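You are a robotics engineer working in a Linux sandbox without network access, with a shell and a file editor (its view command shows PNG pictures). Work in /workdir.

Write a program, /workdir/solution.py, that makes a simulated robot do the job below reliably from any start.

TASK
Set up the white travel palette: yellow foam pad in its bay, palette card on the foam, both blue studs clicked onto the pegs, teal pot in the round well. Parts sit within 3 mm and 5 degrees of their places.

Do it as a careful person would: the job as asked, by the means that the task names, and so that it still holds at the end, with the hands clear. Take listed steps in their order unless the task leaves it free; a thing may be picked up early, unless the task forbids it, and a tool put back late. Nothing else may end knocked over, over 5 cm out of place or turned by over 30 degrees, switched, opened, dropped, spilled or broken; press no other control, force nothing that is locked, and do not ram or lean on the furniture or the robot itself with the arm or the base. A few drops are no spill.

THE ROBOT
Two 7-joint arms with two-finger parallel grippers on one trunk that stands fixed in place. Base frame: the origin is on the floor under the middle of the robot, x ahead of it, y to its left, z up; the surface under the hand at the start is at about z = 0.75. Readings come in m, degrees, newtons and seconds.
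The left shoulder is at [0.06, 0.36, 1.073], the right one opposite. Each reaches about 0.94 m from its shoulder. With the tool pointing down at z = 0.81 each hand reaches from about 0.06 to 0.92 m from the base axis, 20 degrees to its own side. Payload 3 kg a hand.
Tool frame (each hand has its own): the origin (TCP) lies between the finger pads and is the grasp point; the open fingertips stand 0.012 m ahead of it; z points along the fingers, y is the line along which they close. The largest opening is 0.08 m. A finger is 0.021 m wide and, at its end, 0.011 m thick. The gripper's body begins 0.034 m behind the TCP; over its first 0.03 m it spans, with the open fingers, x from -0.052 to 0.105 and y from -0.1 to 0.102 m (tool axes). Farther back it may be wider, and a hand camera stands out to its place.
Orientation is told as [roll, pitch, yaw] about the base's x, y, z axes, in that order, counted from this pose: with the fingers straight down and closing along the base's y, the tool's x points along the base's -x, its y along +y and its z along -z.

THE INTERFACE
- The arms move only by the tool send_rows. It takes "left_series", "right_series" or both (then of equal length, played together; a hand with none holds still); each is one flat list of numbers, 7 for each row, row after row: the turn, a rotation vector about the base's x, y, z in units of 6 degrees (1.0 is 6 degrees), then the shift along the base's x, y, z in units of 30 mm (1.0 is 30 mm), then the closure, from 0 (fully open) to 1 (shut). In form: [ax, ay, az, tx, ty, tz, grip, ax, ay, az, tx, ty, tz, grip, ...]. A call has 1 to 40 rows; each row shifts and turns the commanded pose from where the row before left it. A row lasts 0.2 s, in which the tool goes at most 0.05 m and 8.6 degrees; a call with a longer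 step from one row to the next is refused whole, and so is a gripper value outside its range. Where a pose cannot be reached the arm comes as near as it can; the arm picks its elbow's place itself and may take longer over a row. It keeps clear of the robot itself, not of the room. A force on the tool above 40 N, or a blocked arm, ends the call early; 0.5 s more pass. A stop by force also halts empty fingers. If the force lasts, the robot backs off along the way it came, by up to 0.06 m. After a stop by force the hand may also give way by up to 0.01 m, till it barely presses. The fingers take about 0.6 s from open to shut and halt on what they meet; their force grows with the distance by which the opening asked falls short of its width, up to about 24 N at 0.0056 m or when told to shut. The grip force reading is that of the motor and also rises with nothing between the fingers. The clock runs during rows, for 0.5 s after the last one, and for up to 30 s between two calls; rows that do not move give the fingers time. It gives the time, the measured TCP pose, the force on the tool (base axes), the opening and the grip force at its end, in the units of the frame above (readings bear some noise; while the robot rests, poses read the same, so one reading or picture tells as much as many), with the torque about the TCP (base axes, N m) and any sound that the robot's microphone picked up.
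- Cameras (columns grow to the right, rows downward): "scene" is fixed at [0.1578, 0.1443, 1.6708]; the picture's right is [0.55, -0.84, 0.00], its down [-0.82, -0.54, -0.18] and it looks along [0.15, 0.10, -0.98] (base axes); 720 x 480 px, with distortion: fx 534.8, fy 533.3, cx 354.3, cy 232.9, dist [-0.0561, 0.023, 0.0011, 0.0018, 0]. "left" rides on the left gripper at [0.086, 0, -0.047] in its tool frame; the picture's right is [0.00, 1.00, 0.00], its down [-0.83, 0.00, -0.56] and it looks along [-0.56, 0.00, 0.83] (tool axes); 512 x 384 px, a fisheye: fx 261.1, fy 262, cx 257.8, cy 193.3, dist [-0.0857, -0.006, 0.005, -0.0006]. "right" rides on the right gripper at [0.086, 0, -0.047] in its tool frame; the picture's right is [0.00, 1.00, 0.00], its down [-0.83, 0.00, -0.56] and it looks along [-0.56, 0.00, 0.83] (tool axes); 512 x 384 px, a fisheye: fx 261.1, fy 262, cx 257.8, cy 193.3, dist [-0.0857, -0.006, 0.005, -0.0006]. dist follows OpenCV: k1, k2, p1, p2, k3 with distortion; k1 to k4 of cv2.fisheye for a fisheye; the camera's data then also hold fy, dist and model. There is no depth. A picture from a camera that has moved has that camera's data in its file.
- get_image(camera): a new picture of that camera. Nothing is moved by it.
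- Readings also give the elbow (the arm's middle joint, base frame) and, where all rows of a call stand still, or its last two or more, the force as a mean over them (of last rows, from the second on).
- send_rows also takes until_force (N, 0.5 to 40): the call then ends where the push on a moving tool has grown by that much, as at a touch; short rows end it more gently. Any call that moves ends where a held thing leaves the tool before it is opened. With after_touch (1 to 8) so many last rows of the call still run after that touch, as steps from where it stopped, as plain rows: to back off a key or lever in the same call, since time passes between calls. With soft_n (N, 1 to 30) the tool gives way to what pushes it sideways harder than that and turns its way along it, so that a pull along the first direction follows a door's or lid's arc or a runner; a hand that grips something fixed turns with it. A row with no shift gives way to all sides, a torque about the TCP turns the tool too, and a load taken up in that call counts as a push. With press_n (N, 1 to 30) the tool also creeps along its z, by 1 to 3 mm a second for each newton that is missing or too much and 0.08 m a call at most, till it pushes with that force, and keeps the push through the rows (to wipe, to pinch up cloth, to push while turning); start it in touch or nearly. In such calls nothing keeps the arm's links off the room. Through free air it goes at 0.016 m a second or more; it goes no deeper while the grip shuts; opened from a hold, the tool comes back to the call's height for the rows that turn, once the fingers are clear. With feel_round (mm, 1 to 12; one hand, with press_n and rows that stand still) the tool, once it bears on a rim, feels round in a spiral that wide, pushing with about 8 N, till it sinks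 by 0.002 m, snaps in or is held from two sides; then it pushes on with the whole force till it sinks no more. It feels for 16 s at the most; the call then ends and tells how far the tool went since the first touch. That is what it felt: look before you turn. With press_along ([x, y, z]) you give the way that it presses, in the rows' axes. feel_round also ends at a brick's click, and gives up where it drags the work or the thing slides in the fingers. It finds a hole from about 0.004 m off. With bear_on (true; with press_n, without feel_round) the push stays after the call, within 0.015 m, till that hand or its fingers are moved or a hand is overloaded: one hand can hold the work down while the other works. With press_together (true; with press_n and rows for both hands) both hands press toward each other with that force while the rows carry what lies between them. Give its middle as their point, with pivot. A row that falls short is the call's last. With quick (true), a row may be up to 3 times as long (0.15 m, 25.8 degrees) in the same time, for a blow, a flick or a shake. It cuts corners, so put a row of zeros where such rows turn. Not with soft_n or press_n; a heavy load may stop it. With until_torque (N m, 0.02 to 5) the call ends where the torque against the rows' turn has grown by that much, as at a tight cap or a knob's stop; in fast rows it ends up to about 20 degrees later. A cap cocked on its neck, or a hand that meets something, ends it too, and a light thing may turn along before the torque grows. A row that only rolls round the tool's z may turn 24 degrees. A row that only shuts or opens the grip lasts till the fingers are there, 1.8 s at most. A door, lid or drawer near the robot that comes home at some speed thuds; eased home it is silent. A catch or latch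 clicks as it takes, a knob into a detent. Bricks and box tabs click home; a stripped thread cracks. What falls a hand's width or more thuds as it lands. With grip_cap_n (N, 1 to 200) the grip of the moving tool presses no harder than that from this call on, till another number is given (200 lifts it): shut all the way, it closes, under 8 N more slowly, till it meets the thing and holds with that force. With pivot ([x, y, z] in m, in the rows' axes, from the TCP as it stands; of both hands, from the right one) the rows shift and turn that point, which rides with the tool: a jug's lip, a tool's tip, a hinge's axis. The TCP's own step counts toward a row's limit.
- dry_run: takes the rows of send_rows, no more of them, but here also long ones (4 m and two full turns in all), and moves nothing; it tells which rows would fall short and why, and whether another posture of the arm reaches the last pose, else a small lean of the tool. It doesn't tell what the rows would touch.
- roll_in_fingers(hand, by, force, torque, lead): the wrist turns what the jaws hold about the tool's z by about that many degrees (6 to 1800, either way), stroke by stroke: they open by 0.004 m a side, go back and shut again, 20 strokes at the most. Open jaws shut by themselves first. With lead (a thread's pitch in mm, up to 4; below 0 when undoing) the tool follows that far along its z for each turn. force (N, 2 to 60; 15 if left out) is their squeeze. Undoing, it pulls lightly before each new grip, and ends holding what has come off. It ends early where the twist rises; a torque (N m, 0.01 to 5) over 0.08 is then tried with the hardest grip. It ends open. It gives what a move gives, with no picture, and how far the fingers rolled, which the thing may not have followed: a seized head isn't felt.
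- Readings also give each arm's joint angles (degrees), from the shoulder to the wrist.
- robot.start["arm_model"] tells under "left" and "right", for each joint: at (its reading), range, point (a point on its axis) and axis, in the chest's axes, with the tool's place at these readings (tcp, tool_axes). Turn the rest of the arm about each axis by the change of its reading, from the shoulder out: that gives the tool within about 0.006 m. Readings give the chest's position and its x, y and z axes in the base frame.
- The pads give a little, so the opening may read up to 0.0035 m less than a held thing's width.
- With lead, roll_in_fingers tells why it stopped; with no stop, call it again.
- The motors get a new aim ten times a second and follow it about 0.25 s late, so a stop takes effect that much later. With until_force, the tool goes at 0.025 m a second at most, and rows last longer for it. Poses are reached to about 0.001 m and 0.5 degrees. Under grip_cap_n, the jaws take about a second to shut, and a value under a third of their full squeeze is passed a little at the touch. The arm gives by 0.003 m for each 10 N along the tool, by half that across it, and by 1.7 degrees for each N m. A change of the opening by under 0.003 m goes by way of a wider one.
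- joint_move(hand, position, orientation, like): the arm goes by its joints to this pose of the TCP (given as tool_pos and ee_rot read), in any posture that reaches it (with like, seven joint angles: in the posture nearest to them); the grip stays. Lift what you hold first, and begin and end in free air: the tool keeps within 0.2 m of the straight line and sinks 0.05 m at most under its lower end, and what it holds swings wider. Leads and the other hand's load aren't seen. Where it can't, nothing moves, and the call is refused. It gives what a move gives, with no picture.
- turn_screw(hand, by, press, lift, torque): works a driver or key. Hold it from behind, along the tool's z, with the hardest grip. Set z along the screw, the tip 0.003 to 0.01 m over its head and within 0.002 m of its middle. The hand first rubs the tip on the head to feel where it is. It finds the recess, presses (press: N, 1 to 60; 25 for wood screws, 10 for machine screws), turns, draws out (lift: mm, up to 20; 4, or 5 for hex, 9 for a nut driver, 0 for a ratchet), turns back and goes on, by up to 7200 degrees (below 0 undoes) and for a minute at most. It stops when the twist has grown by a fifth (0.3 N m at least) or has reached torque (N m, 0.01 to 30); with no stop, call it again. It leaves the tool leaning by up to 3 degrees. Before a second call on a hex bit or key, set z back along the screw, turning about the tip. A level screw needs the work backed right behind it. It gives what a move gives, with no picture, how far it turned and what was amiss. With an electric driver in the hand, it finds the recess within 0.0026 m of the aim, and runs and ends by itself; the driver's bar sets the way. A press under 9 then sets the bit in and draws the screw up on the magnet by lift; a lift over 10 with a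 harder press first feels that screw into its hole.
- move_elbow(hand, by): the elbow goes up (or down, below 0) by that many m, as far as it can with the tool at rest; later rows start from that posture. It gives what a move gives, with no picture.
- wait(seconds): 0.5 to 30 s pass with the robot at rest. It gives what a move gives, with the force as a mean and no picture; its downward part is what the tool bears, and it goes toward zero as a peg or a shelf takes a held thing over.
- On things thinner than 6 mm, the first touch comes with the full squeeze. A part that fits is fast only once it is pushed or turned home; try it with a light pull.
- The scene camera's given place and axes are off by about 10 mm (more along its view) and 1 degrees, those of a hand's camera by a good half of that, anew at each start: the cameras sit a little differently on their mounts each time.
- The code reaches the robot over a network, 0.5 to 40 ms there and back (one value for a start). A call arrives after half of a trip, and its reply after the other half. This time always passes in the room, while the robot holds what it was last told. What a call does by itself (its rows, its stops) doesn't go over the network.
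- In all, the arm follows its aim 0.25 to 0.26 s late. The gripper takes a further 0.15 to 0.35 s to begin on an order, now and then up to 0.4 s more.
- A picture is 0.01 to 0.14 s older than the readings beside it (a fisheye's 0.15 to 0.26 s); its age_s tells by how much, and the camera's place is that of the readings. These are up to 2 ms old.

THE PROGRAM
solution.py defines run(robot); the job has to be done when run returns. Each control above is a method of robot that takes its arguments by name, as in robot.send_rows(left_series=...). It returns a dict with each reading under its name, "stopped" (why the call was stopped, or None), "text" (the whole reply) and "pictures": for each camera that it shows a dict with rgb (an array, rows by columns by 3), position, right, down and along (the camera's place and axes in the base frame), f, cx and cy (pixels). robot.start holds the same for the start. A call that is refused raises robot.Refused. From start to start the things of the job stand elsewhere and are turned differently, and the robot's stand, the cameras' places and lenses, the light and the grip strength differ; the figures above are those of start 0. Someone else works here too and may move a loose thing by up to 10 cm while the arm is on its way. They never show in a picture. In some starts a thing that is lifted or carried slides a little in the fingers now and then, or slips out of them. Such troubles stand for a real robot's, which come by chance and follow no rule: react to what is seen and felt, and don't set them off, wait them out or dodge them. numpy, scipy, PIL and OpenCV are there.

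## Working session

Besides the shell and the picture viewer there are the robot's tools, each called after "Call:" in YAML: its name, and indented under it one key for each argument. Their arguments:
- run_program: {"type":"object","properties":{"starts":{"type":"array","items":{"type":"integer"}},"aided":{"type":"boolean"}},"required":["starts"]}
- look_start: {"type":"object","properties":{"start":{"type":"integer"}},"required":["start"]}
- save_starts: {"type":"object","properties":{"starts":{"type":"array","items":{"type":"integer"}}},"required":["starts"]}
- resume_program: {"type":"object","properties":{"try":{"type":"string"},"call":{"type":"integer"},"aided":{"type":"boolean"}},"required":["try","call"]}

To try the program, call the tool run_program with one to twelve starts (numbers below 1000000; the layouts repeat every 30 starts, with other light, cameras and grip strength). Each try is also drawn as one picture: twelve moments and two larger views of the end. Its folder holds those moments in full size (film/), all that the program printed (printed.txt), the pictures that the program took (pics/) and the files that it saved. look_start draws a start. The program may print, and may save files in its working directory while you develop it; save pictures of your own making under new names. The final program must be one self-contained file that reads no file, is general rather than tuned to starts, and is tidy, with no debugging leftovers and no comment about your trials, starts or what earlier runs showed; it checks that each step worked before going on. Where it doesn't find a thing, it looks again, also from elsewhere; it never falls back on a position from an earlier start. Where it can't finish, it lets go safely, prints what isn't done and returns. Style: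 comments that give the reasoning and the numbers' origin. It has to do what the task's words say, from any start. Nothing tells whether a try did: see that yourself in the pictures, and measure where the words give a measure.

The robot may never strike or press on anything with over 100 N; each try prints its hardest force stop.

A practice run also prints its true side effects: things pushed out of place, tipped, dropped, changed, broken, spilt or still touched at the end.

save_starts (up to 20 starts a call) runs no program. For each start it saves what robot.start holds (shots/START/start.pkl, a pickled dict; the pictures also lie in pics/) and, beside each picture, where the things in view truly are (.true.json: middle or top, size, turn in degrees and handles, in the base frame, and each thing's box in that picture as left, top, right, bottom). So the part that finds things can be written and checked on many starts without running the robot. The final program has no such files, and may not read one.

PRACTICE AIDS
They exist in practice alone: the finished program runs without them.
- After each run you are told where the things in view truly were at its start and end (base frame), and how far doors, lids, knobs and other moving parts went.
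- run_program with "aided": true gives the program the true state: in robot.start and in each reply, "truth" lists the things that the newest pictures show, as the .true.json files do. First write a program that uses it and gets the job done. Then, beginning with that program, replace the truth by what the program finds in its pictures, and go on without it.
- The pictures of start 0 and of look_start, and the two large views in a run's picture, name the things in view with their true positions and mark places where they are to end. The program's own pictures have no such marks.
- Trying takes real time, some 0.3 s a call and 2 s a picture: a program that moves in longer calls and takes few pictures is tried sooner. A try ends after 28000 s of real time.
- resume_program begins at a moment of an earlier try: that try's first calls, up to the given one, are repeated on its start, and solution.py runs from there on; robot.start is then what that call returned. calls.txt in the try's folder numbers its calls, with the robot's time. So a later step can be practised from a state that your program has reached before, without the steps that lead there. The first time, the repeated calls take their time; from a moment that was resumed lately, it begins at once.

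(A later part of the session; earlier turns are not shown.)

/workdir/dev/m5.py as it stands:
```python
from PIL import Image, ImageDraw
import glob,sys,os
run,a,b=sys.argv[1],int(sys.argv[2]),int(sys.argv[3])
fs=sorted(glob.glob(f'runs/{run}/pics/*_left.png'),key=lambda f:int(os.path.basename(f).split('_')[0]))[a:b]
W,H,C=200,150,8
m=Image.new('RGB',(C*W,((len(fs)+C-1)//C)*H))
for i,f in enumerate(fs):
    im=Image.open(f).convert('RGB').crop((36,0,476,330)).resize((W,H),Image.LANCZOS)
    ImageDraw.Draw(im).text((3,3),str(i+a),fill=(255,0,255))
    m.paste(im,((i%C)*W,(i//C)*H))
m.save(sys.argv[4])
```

View /workdir/dev/m1.png

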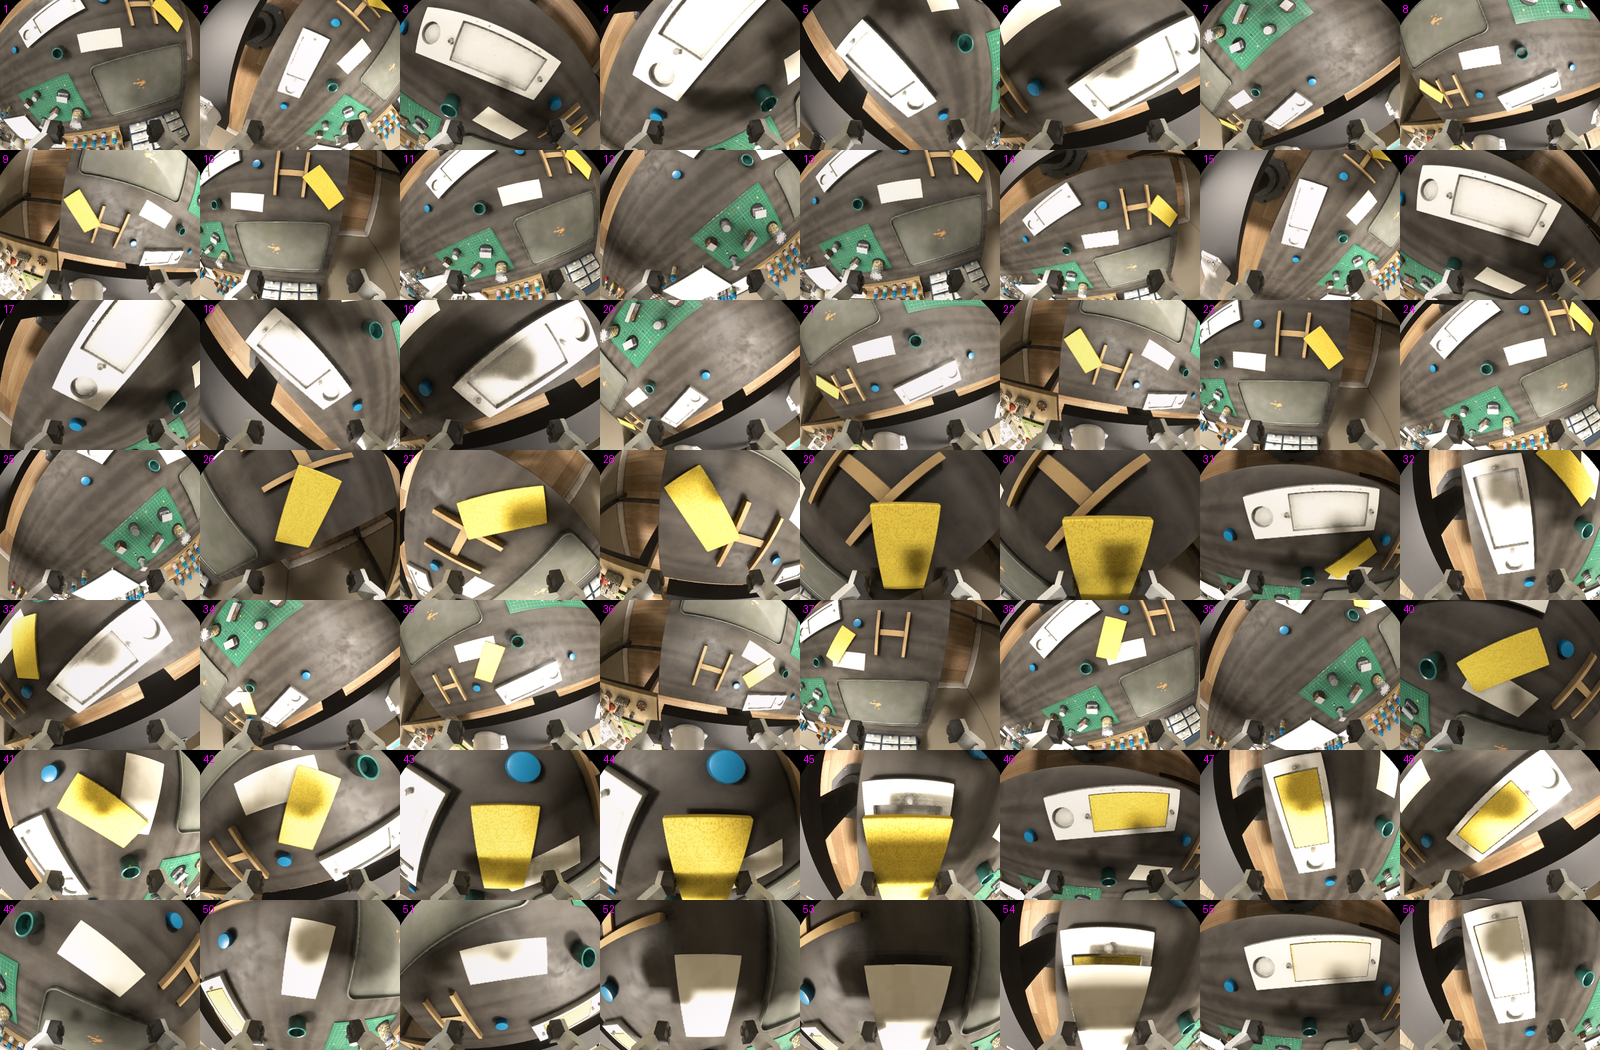

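View /workdir/dev/m2.png

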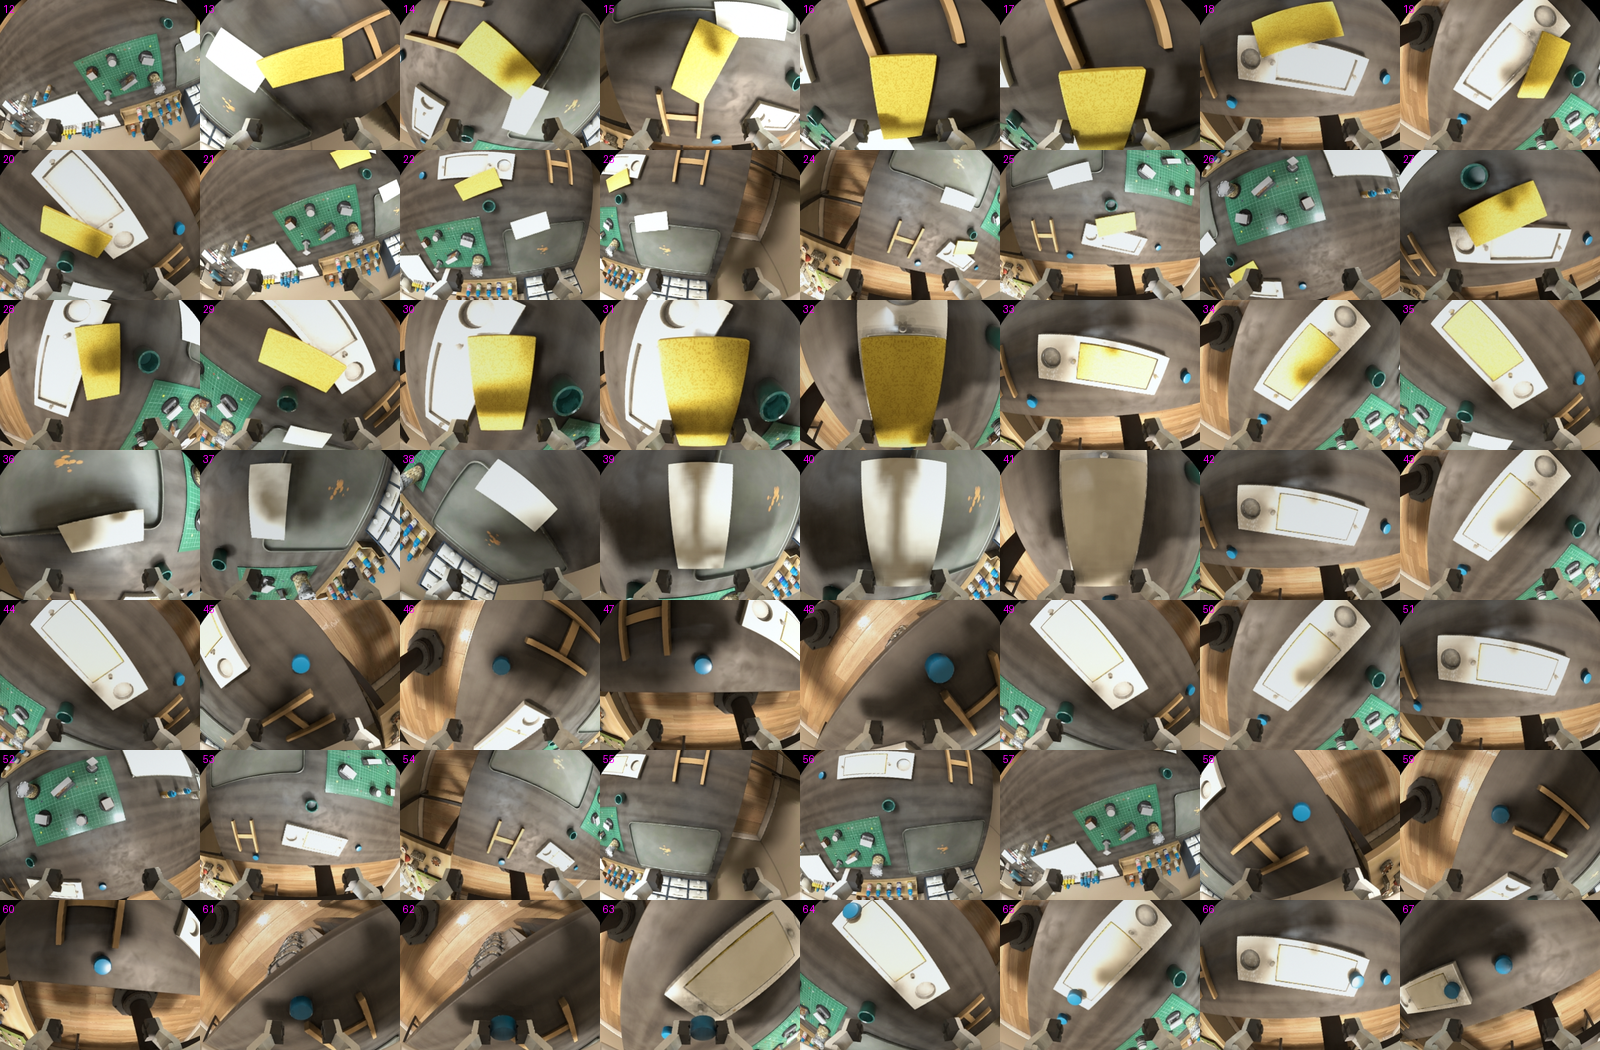

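```bash
cd /workdir && python3 dev/m5.py 051_start1080 12 68 dev/m0.png; python3 dev/m5.py 051_start1083 10 74 dev/m1.png; python3 dev/m5.py 051_start1086 10 74 dev/m2.png; python3 dev/m5.py 051_start1087 12 76 dev/m3.png; python3 dev/m5.py 051_start1088 12 76 dev/m4.png
```

```text
(no output)
```

View /workdir/dev/m0.png

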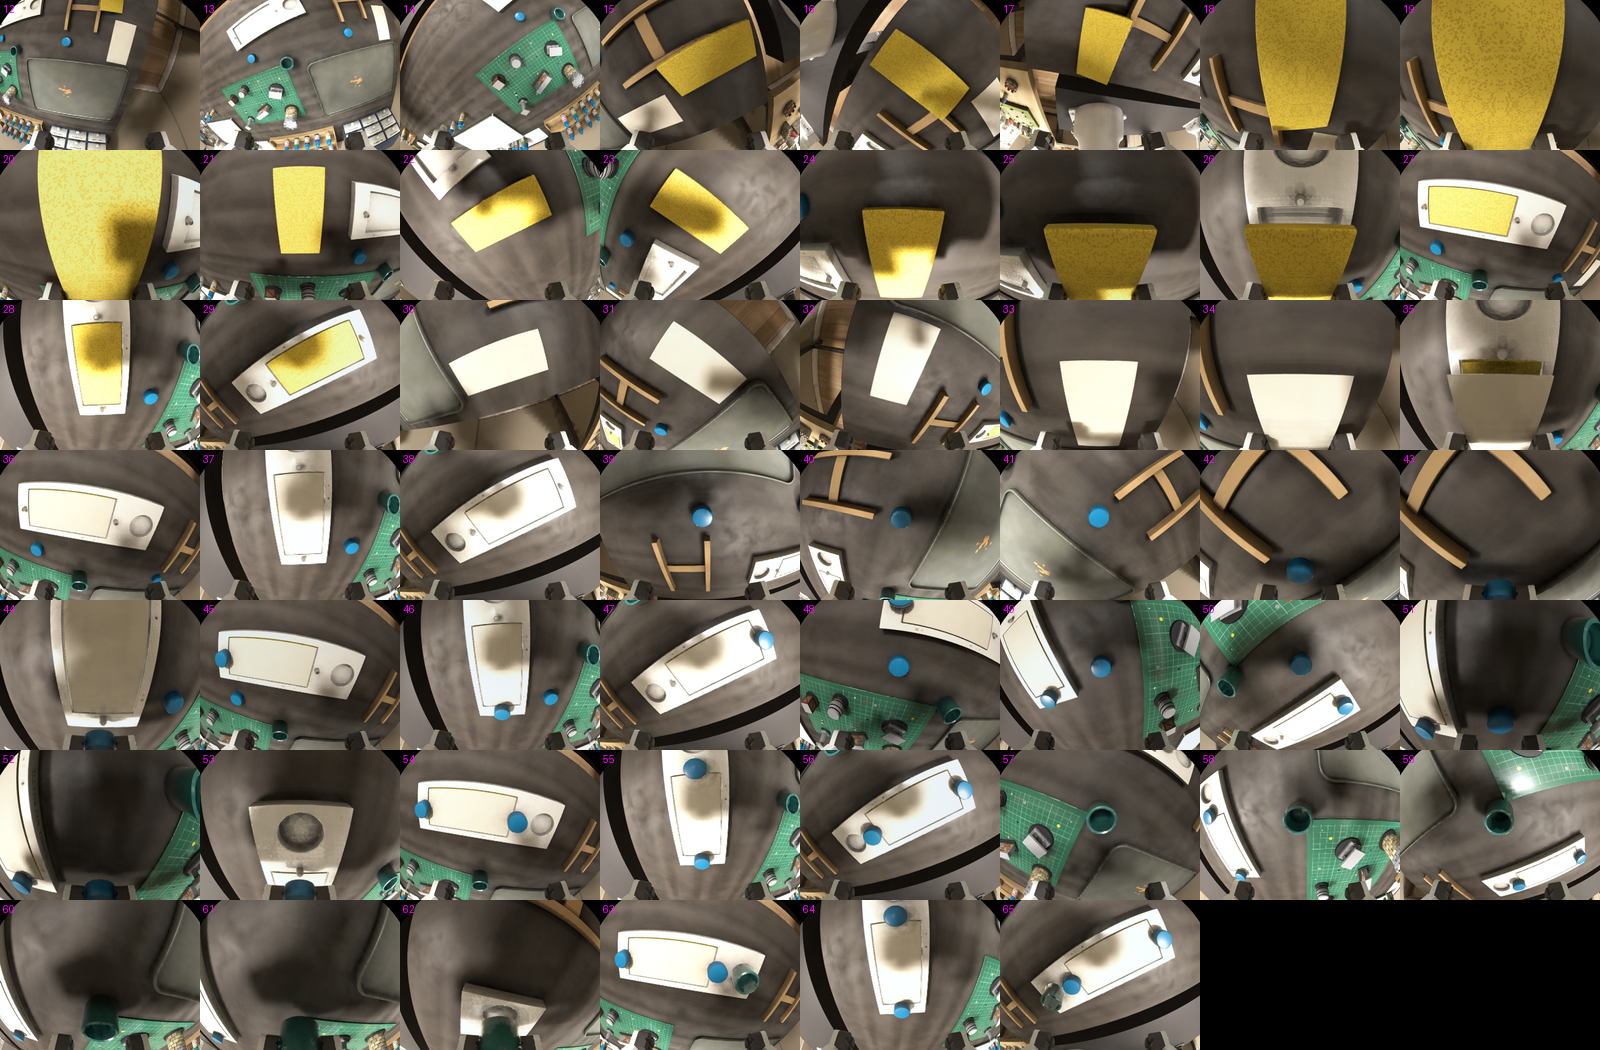

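View /workdir/dev/m1.png

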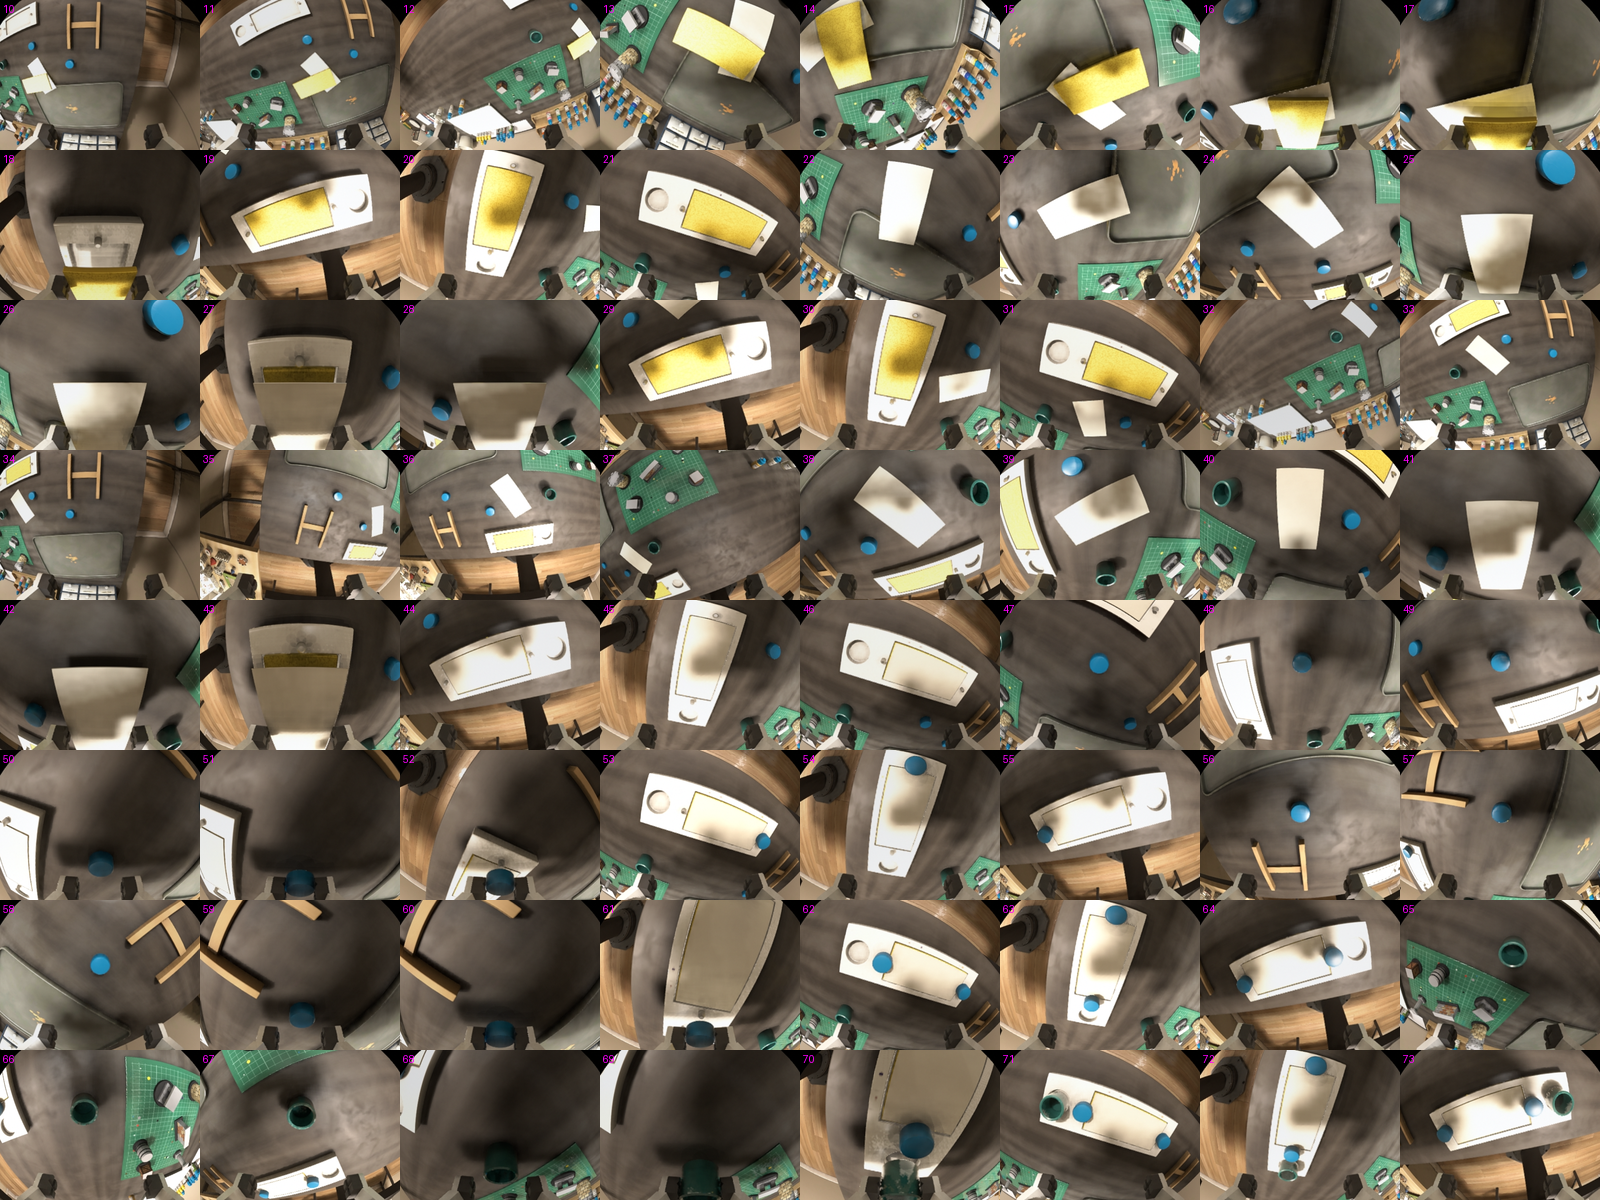

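View /workdir/dev/m2.png

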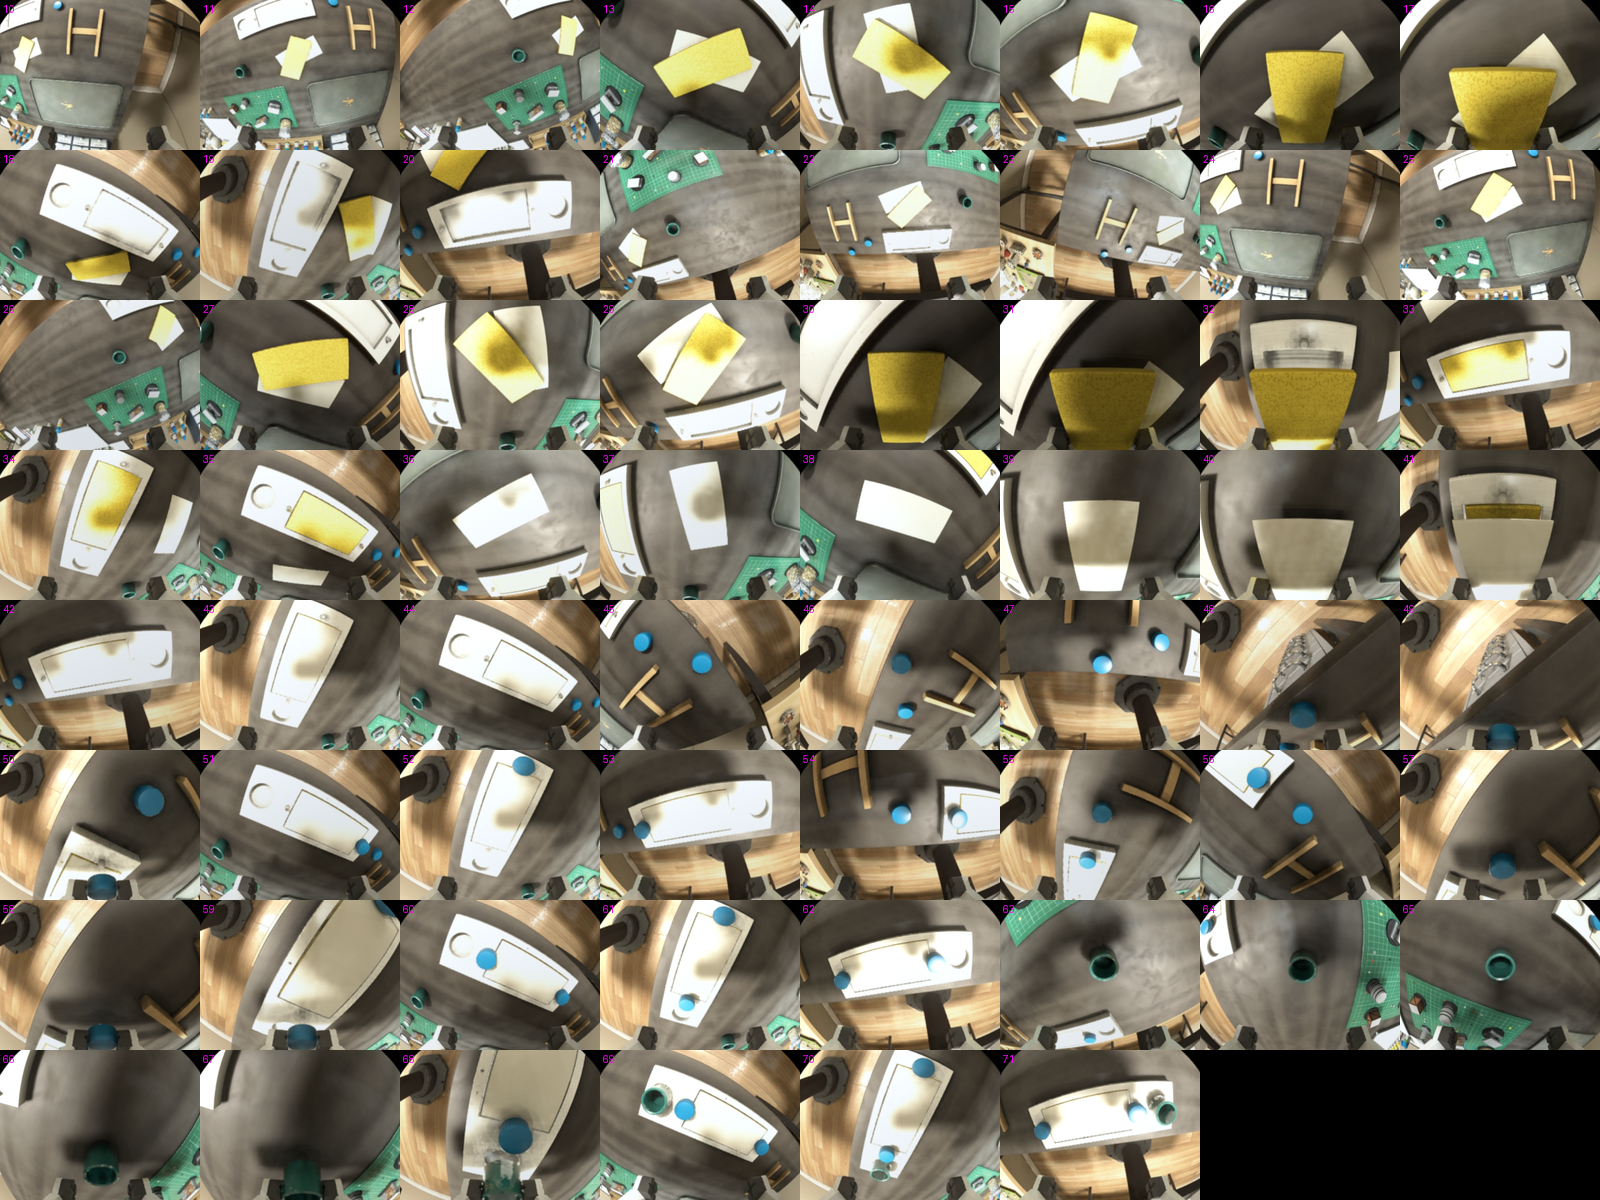

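View /workdir/dev/m3.png

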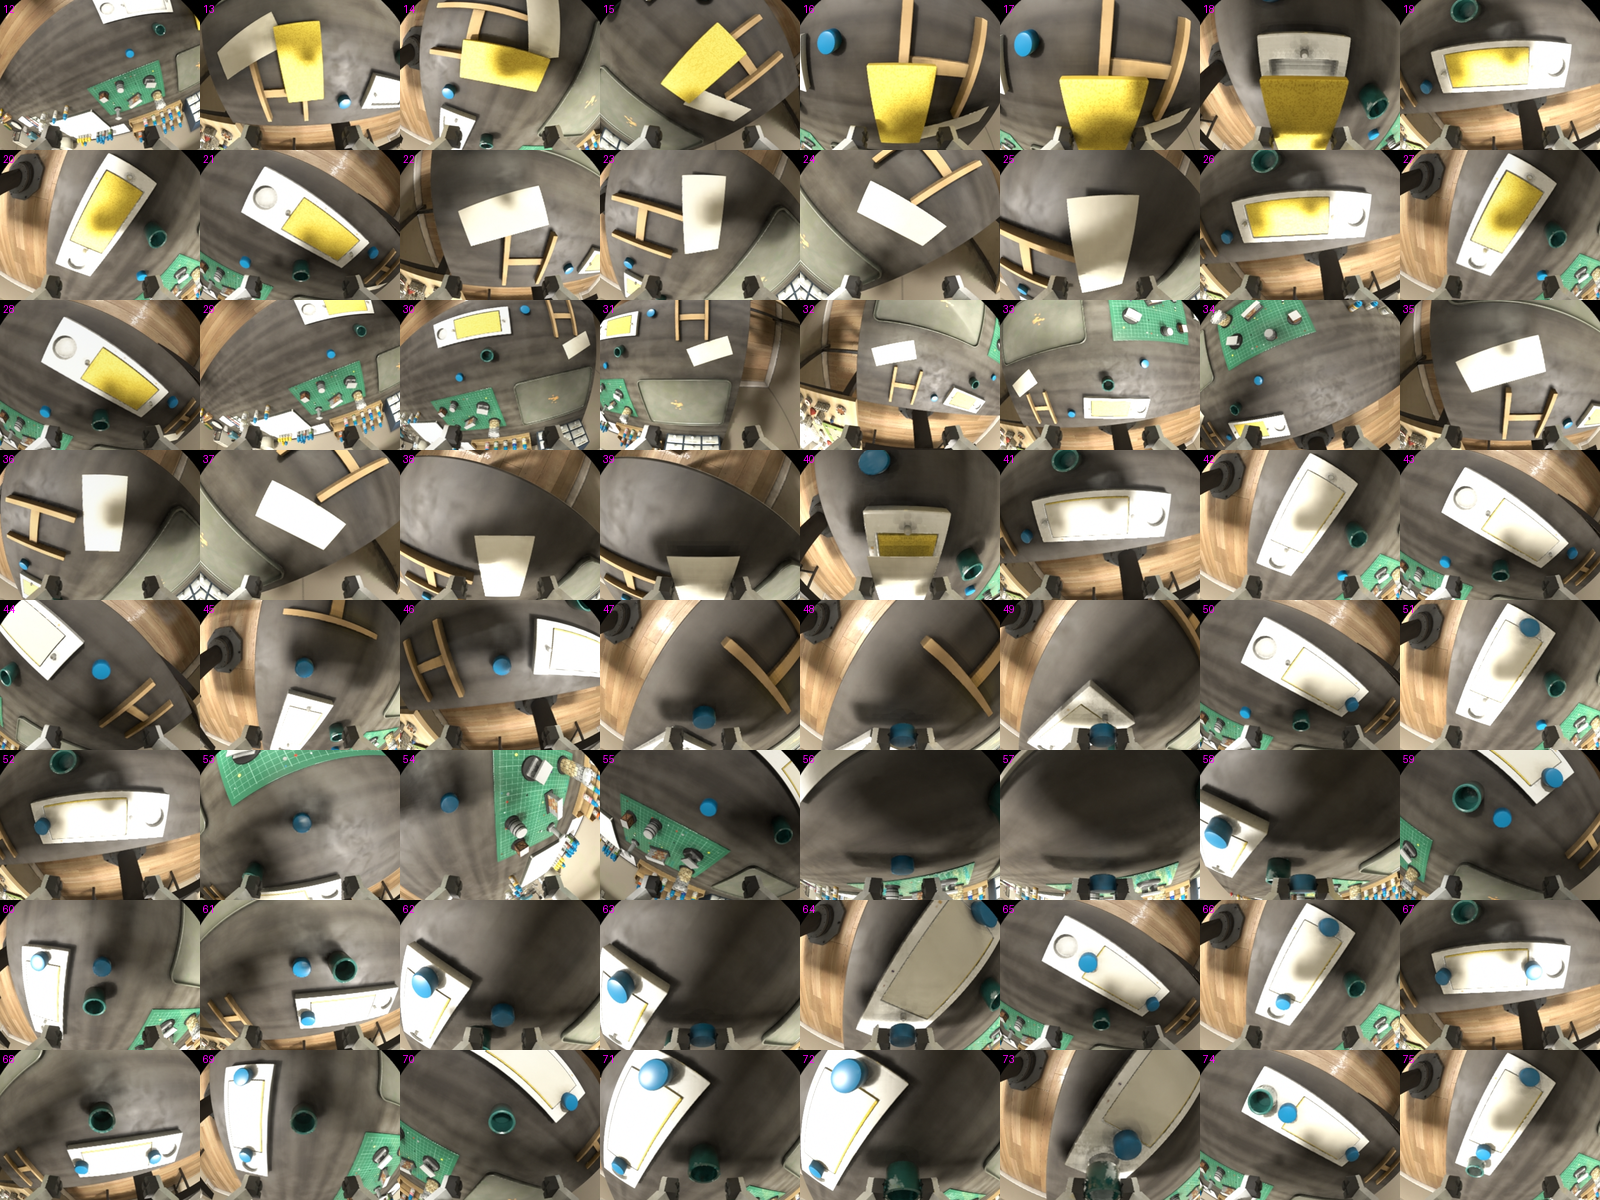

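View /workdir/dev/m4.png

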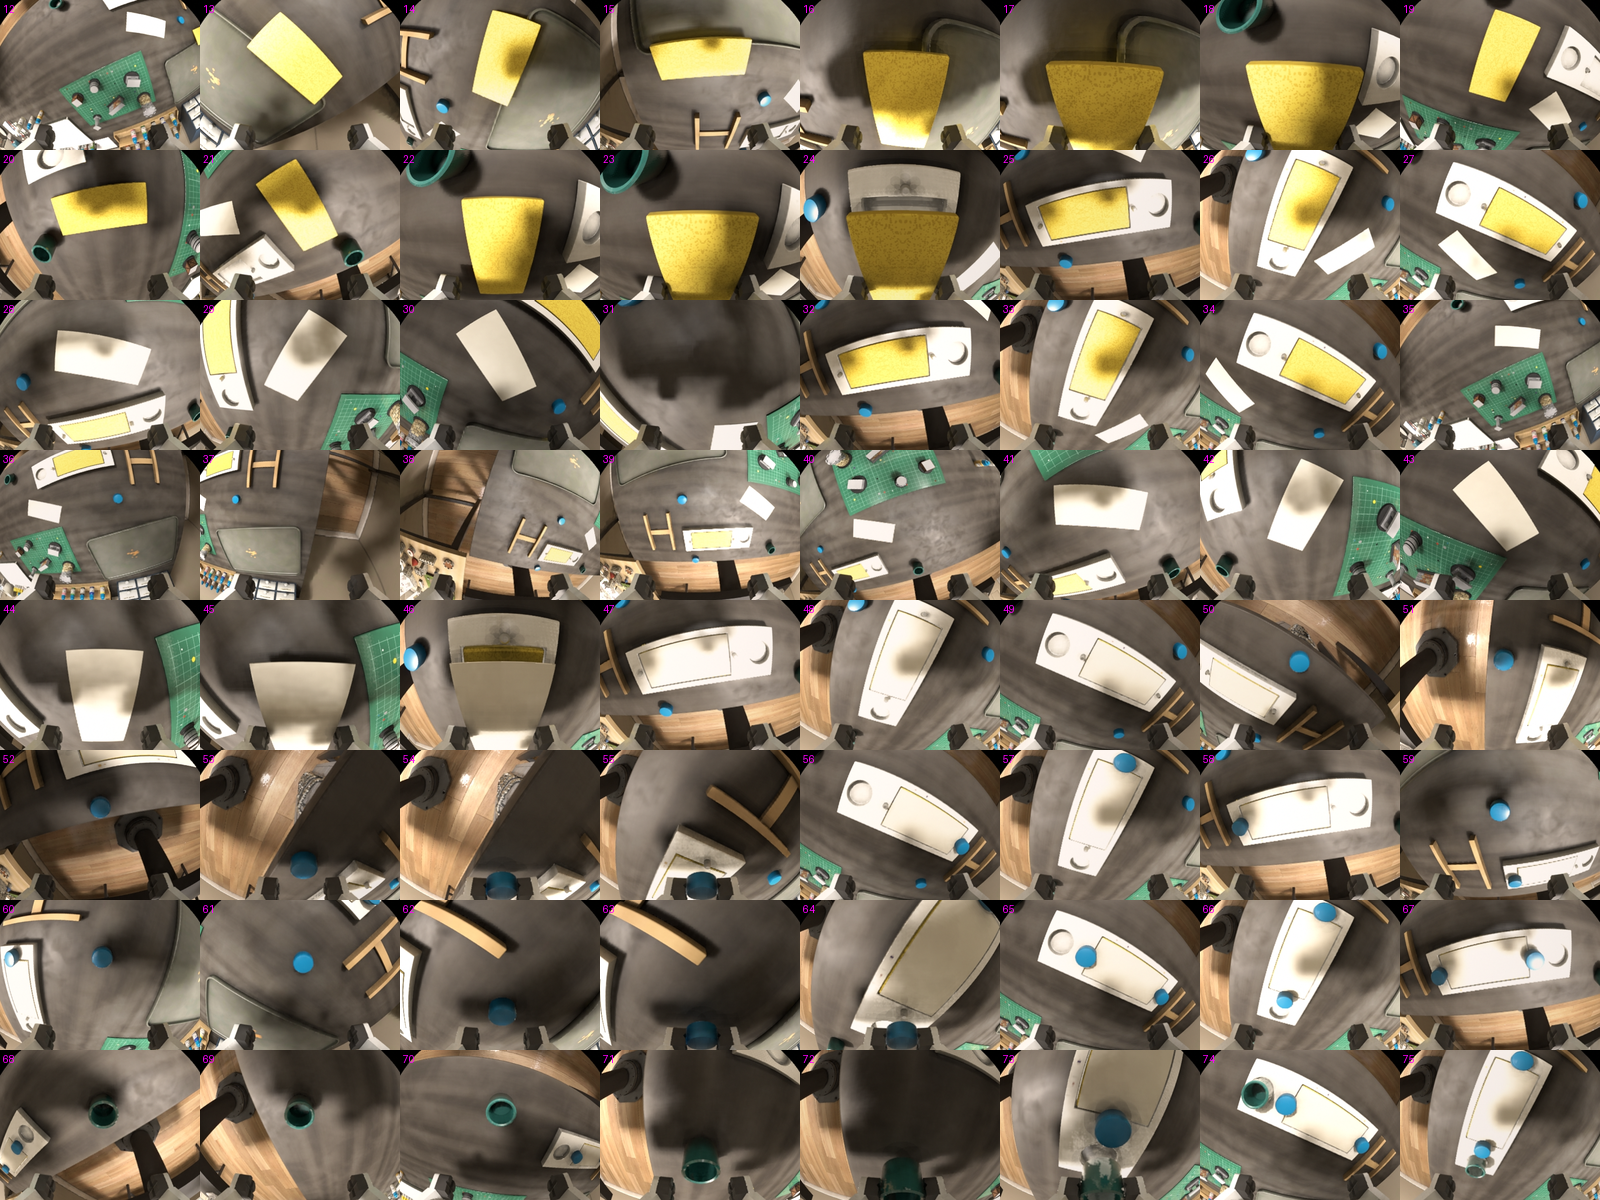

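```bash
cd /workdir && cmp solution.py runs/051_start1080/solution.py && echo same
```

```text
same
```

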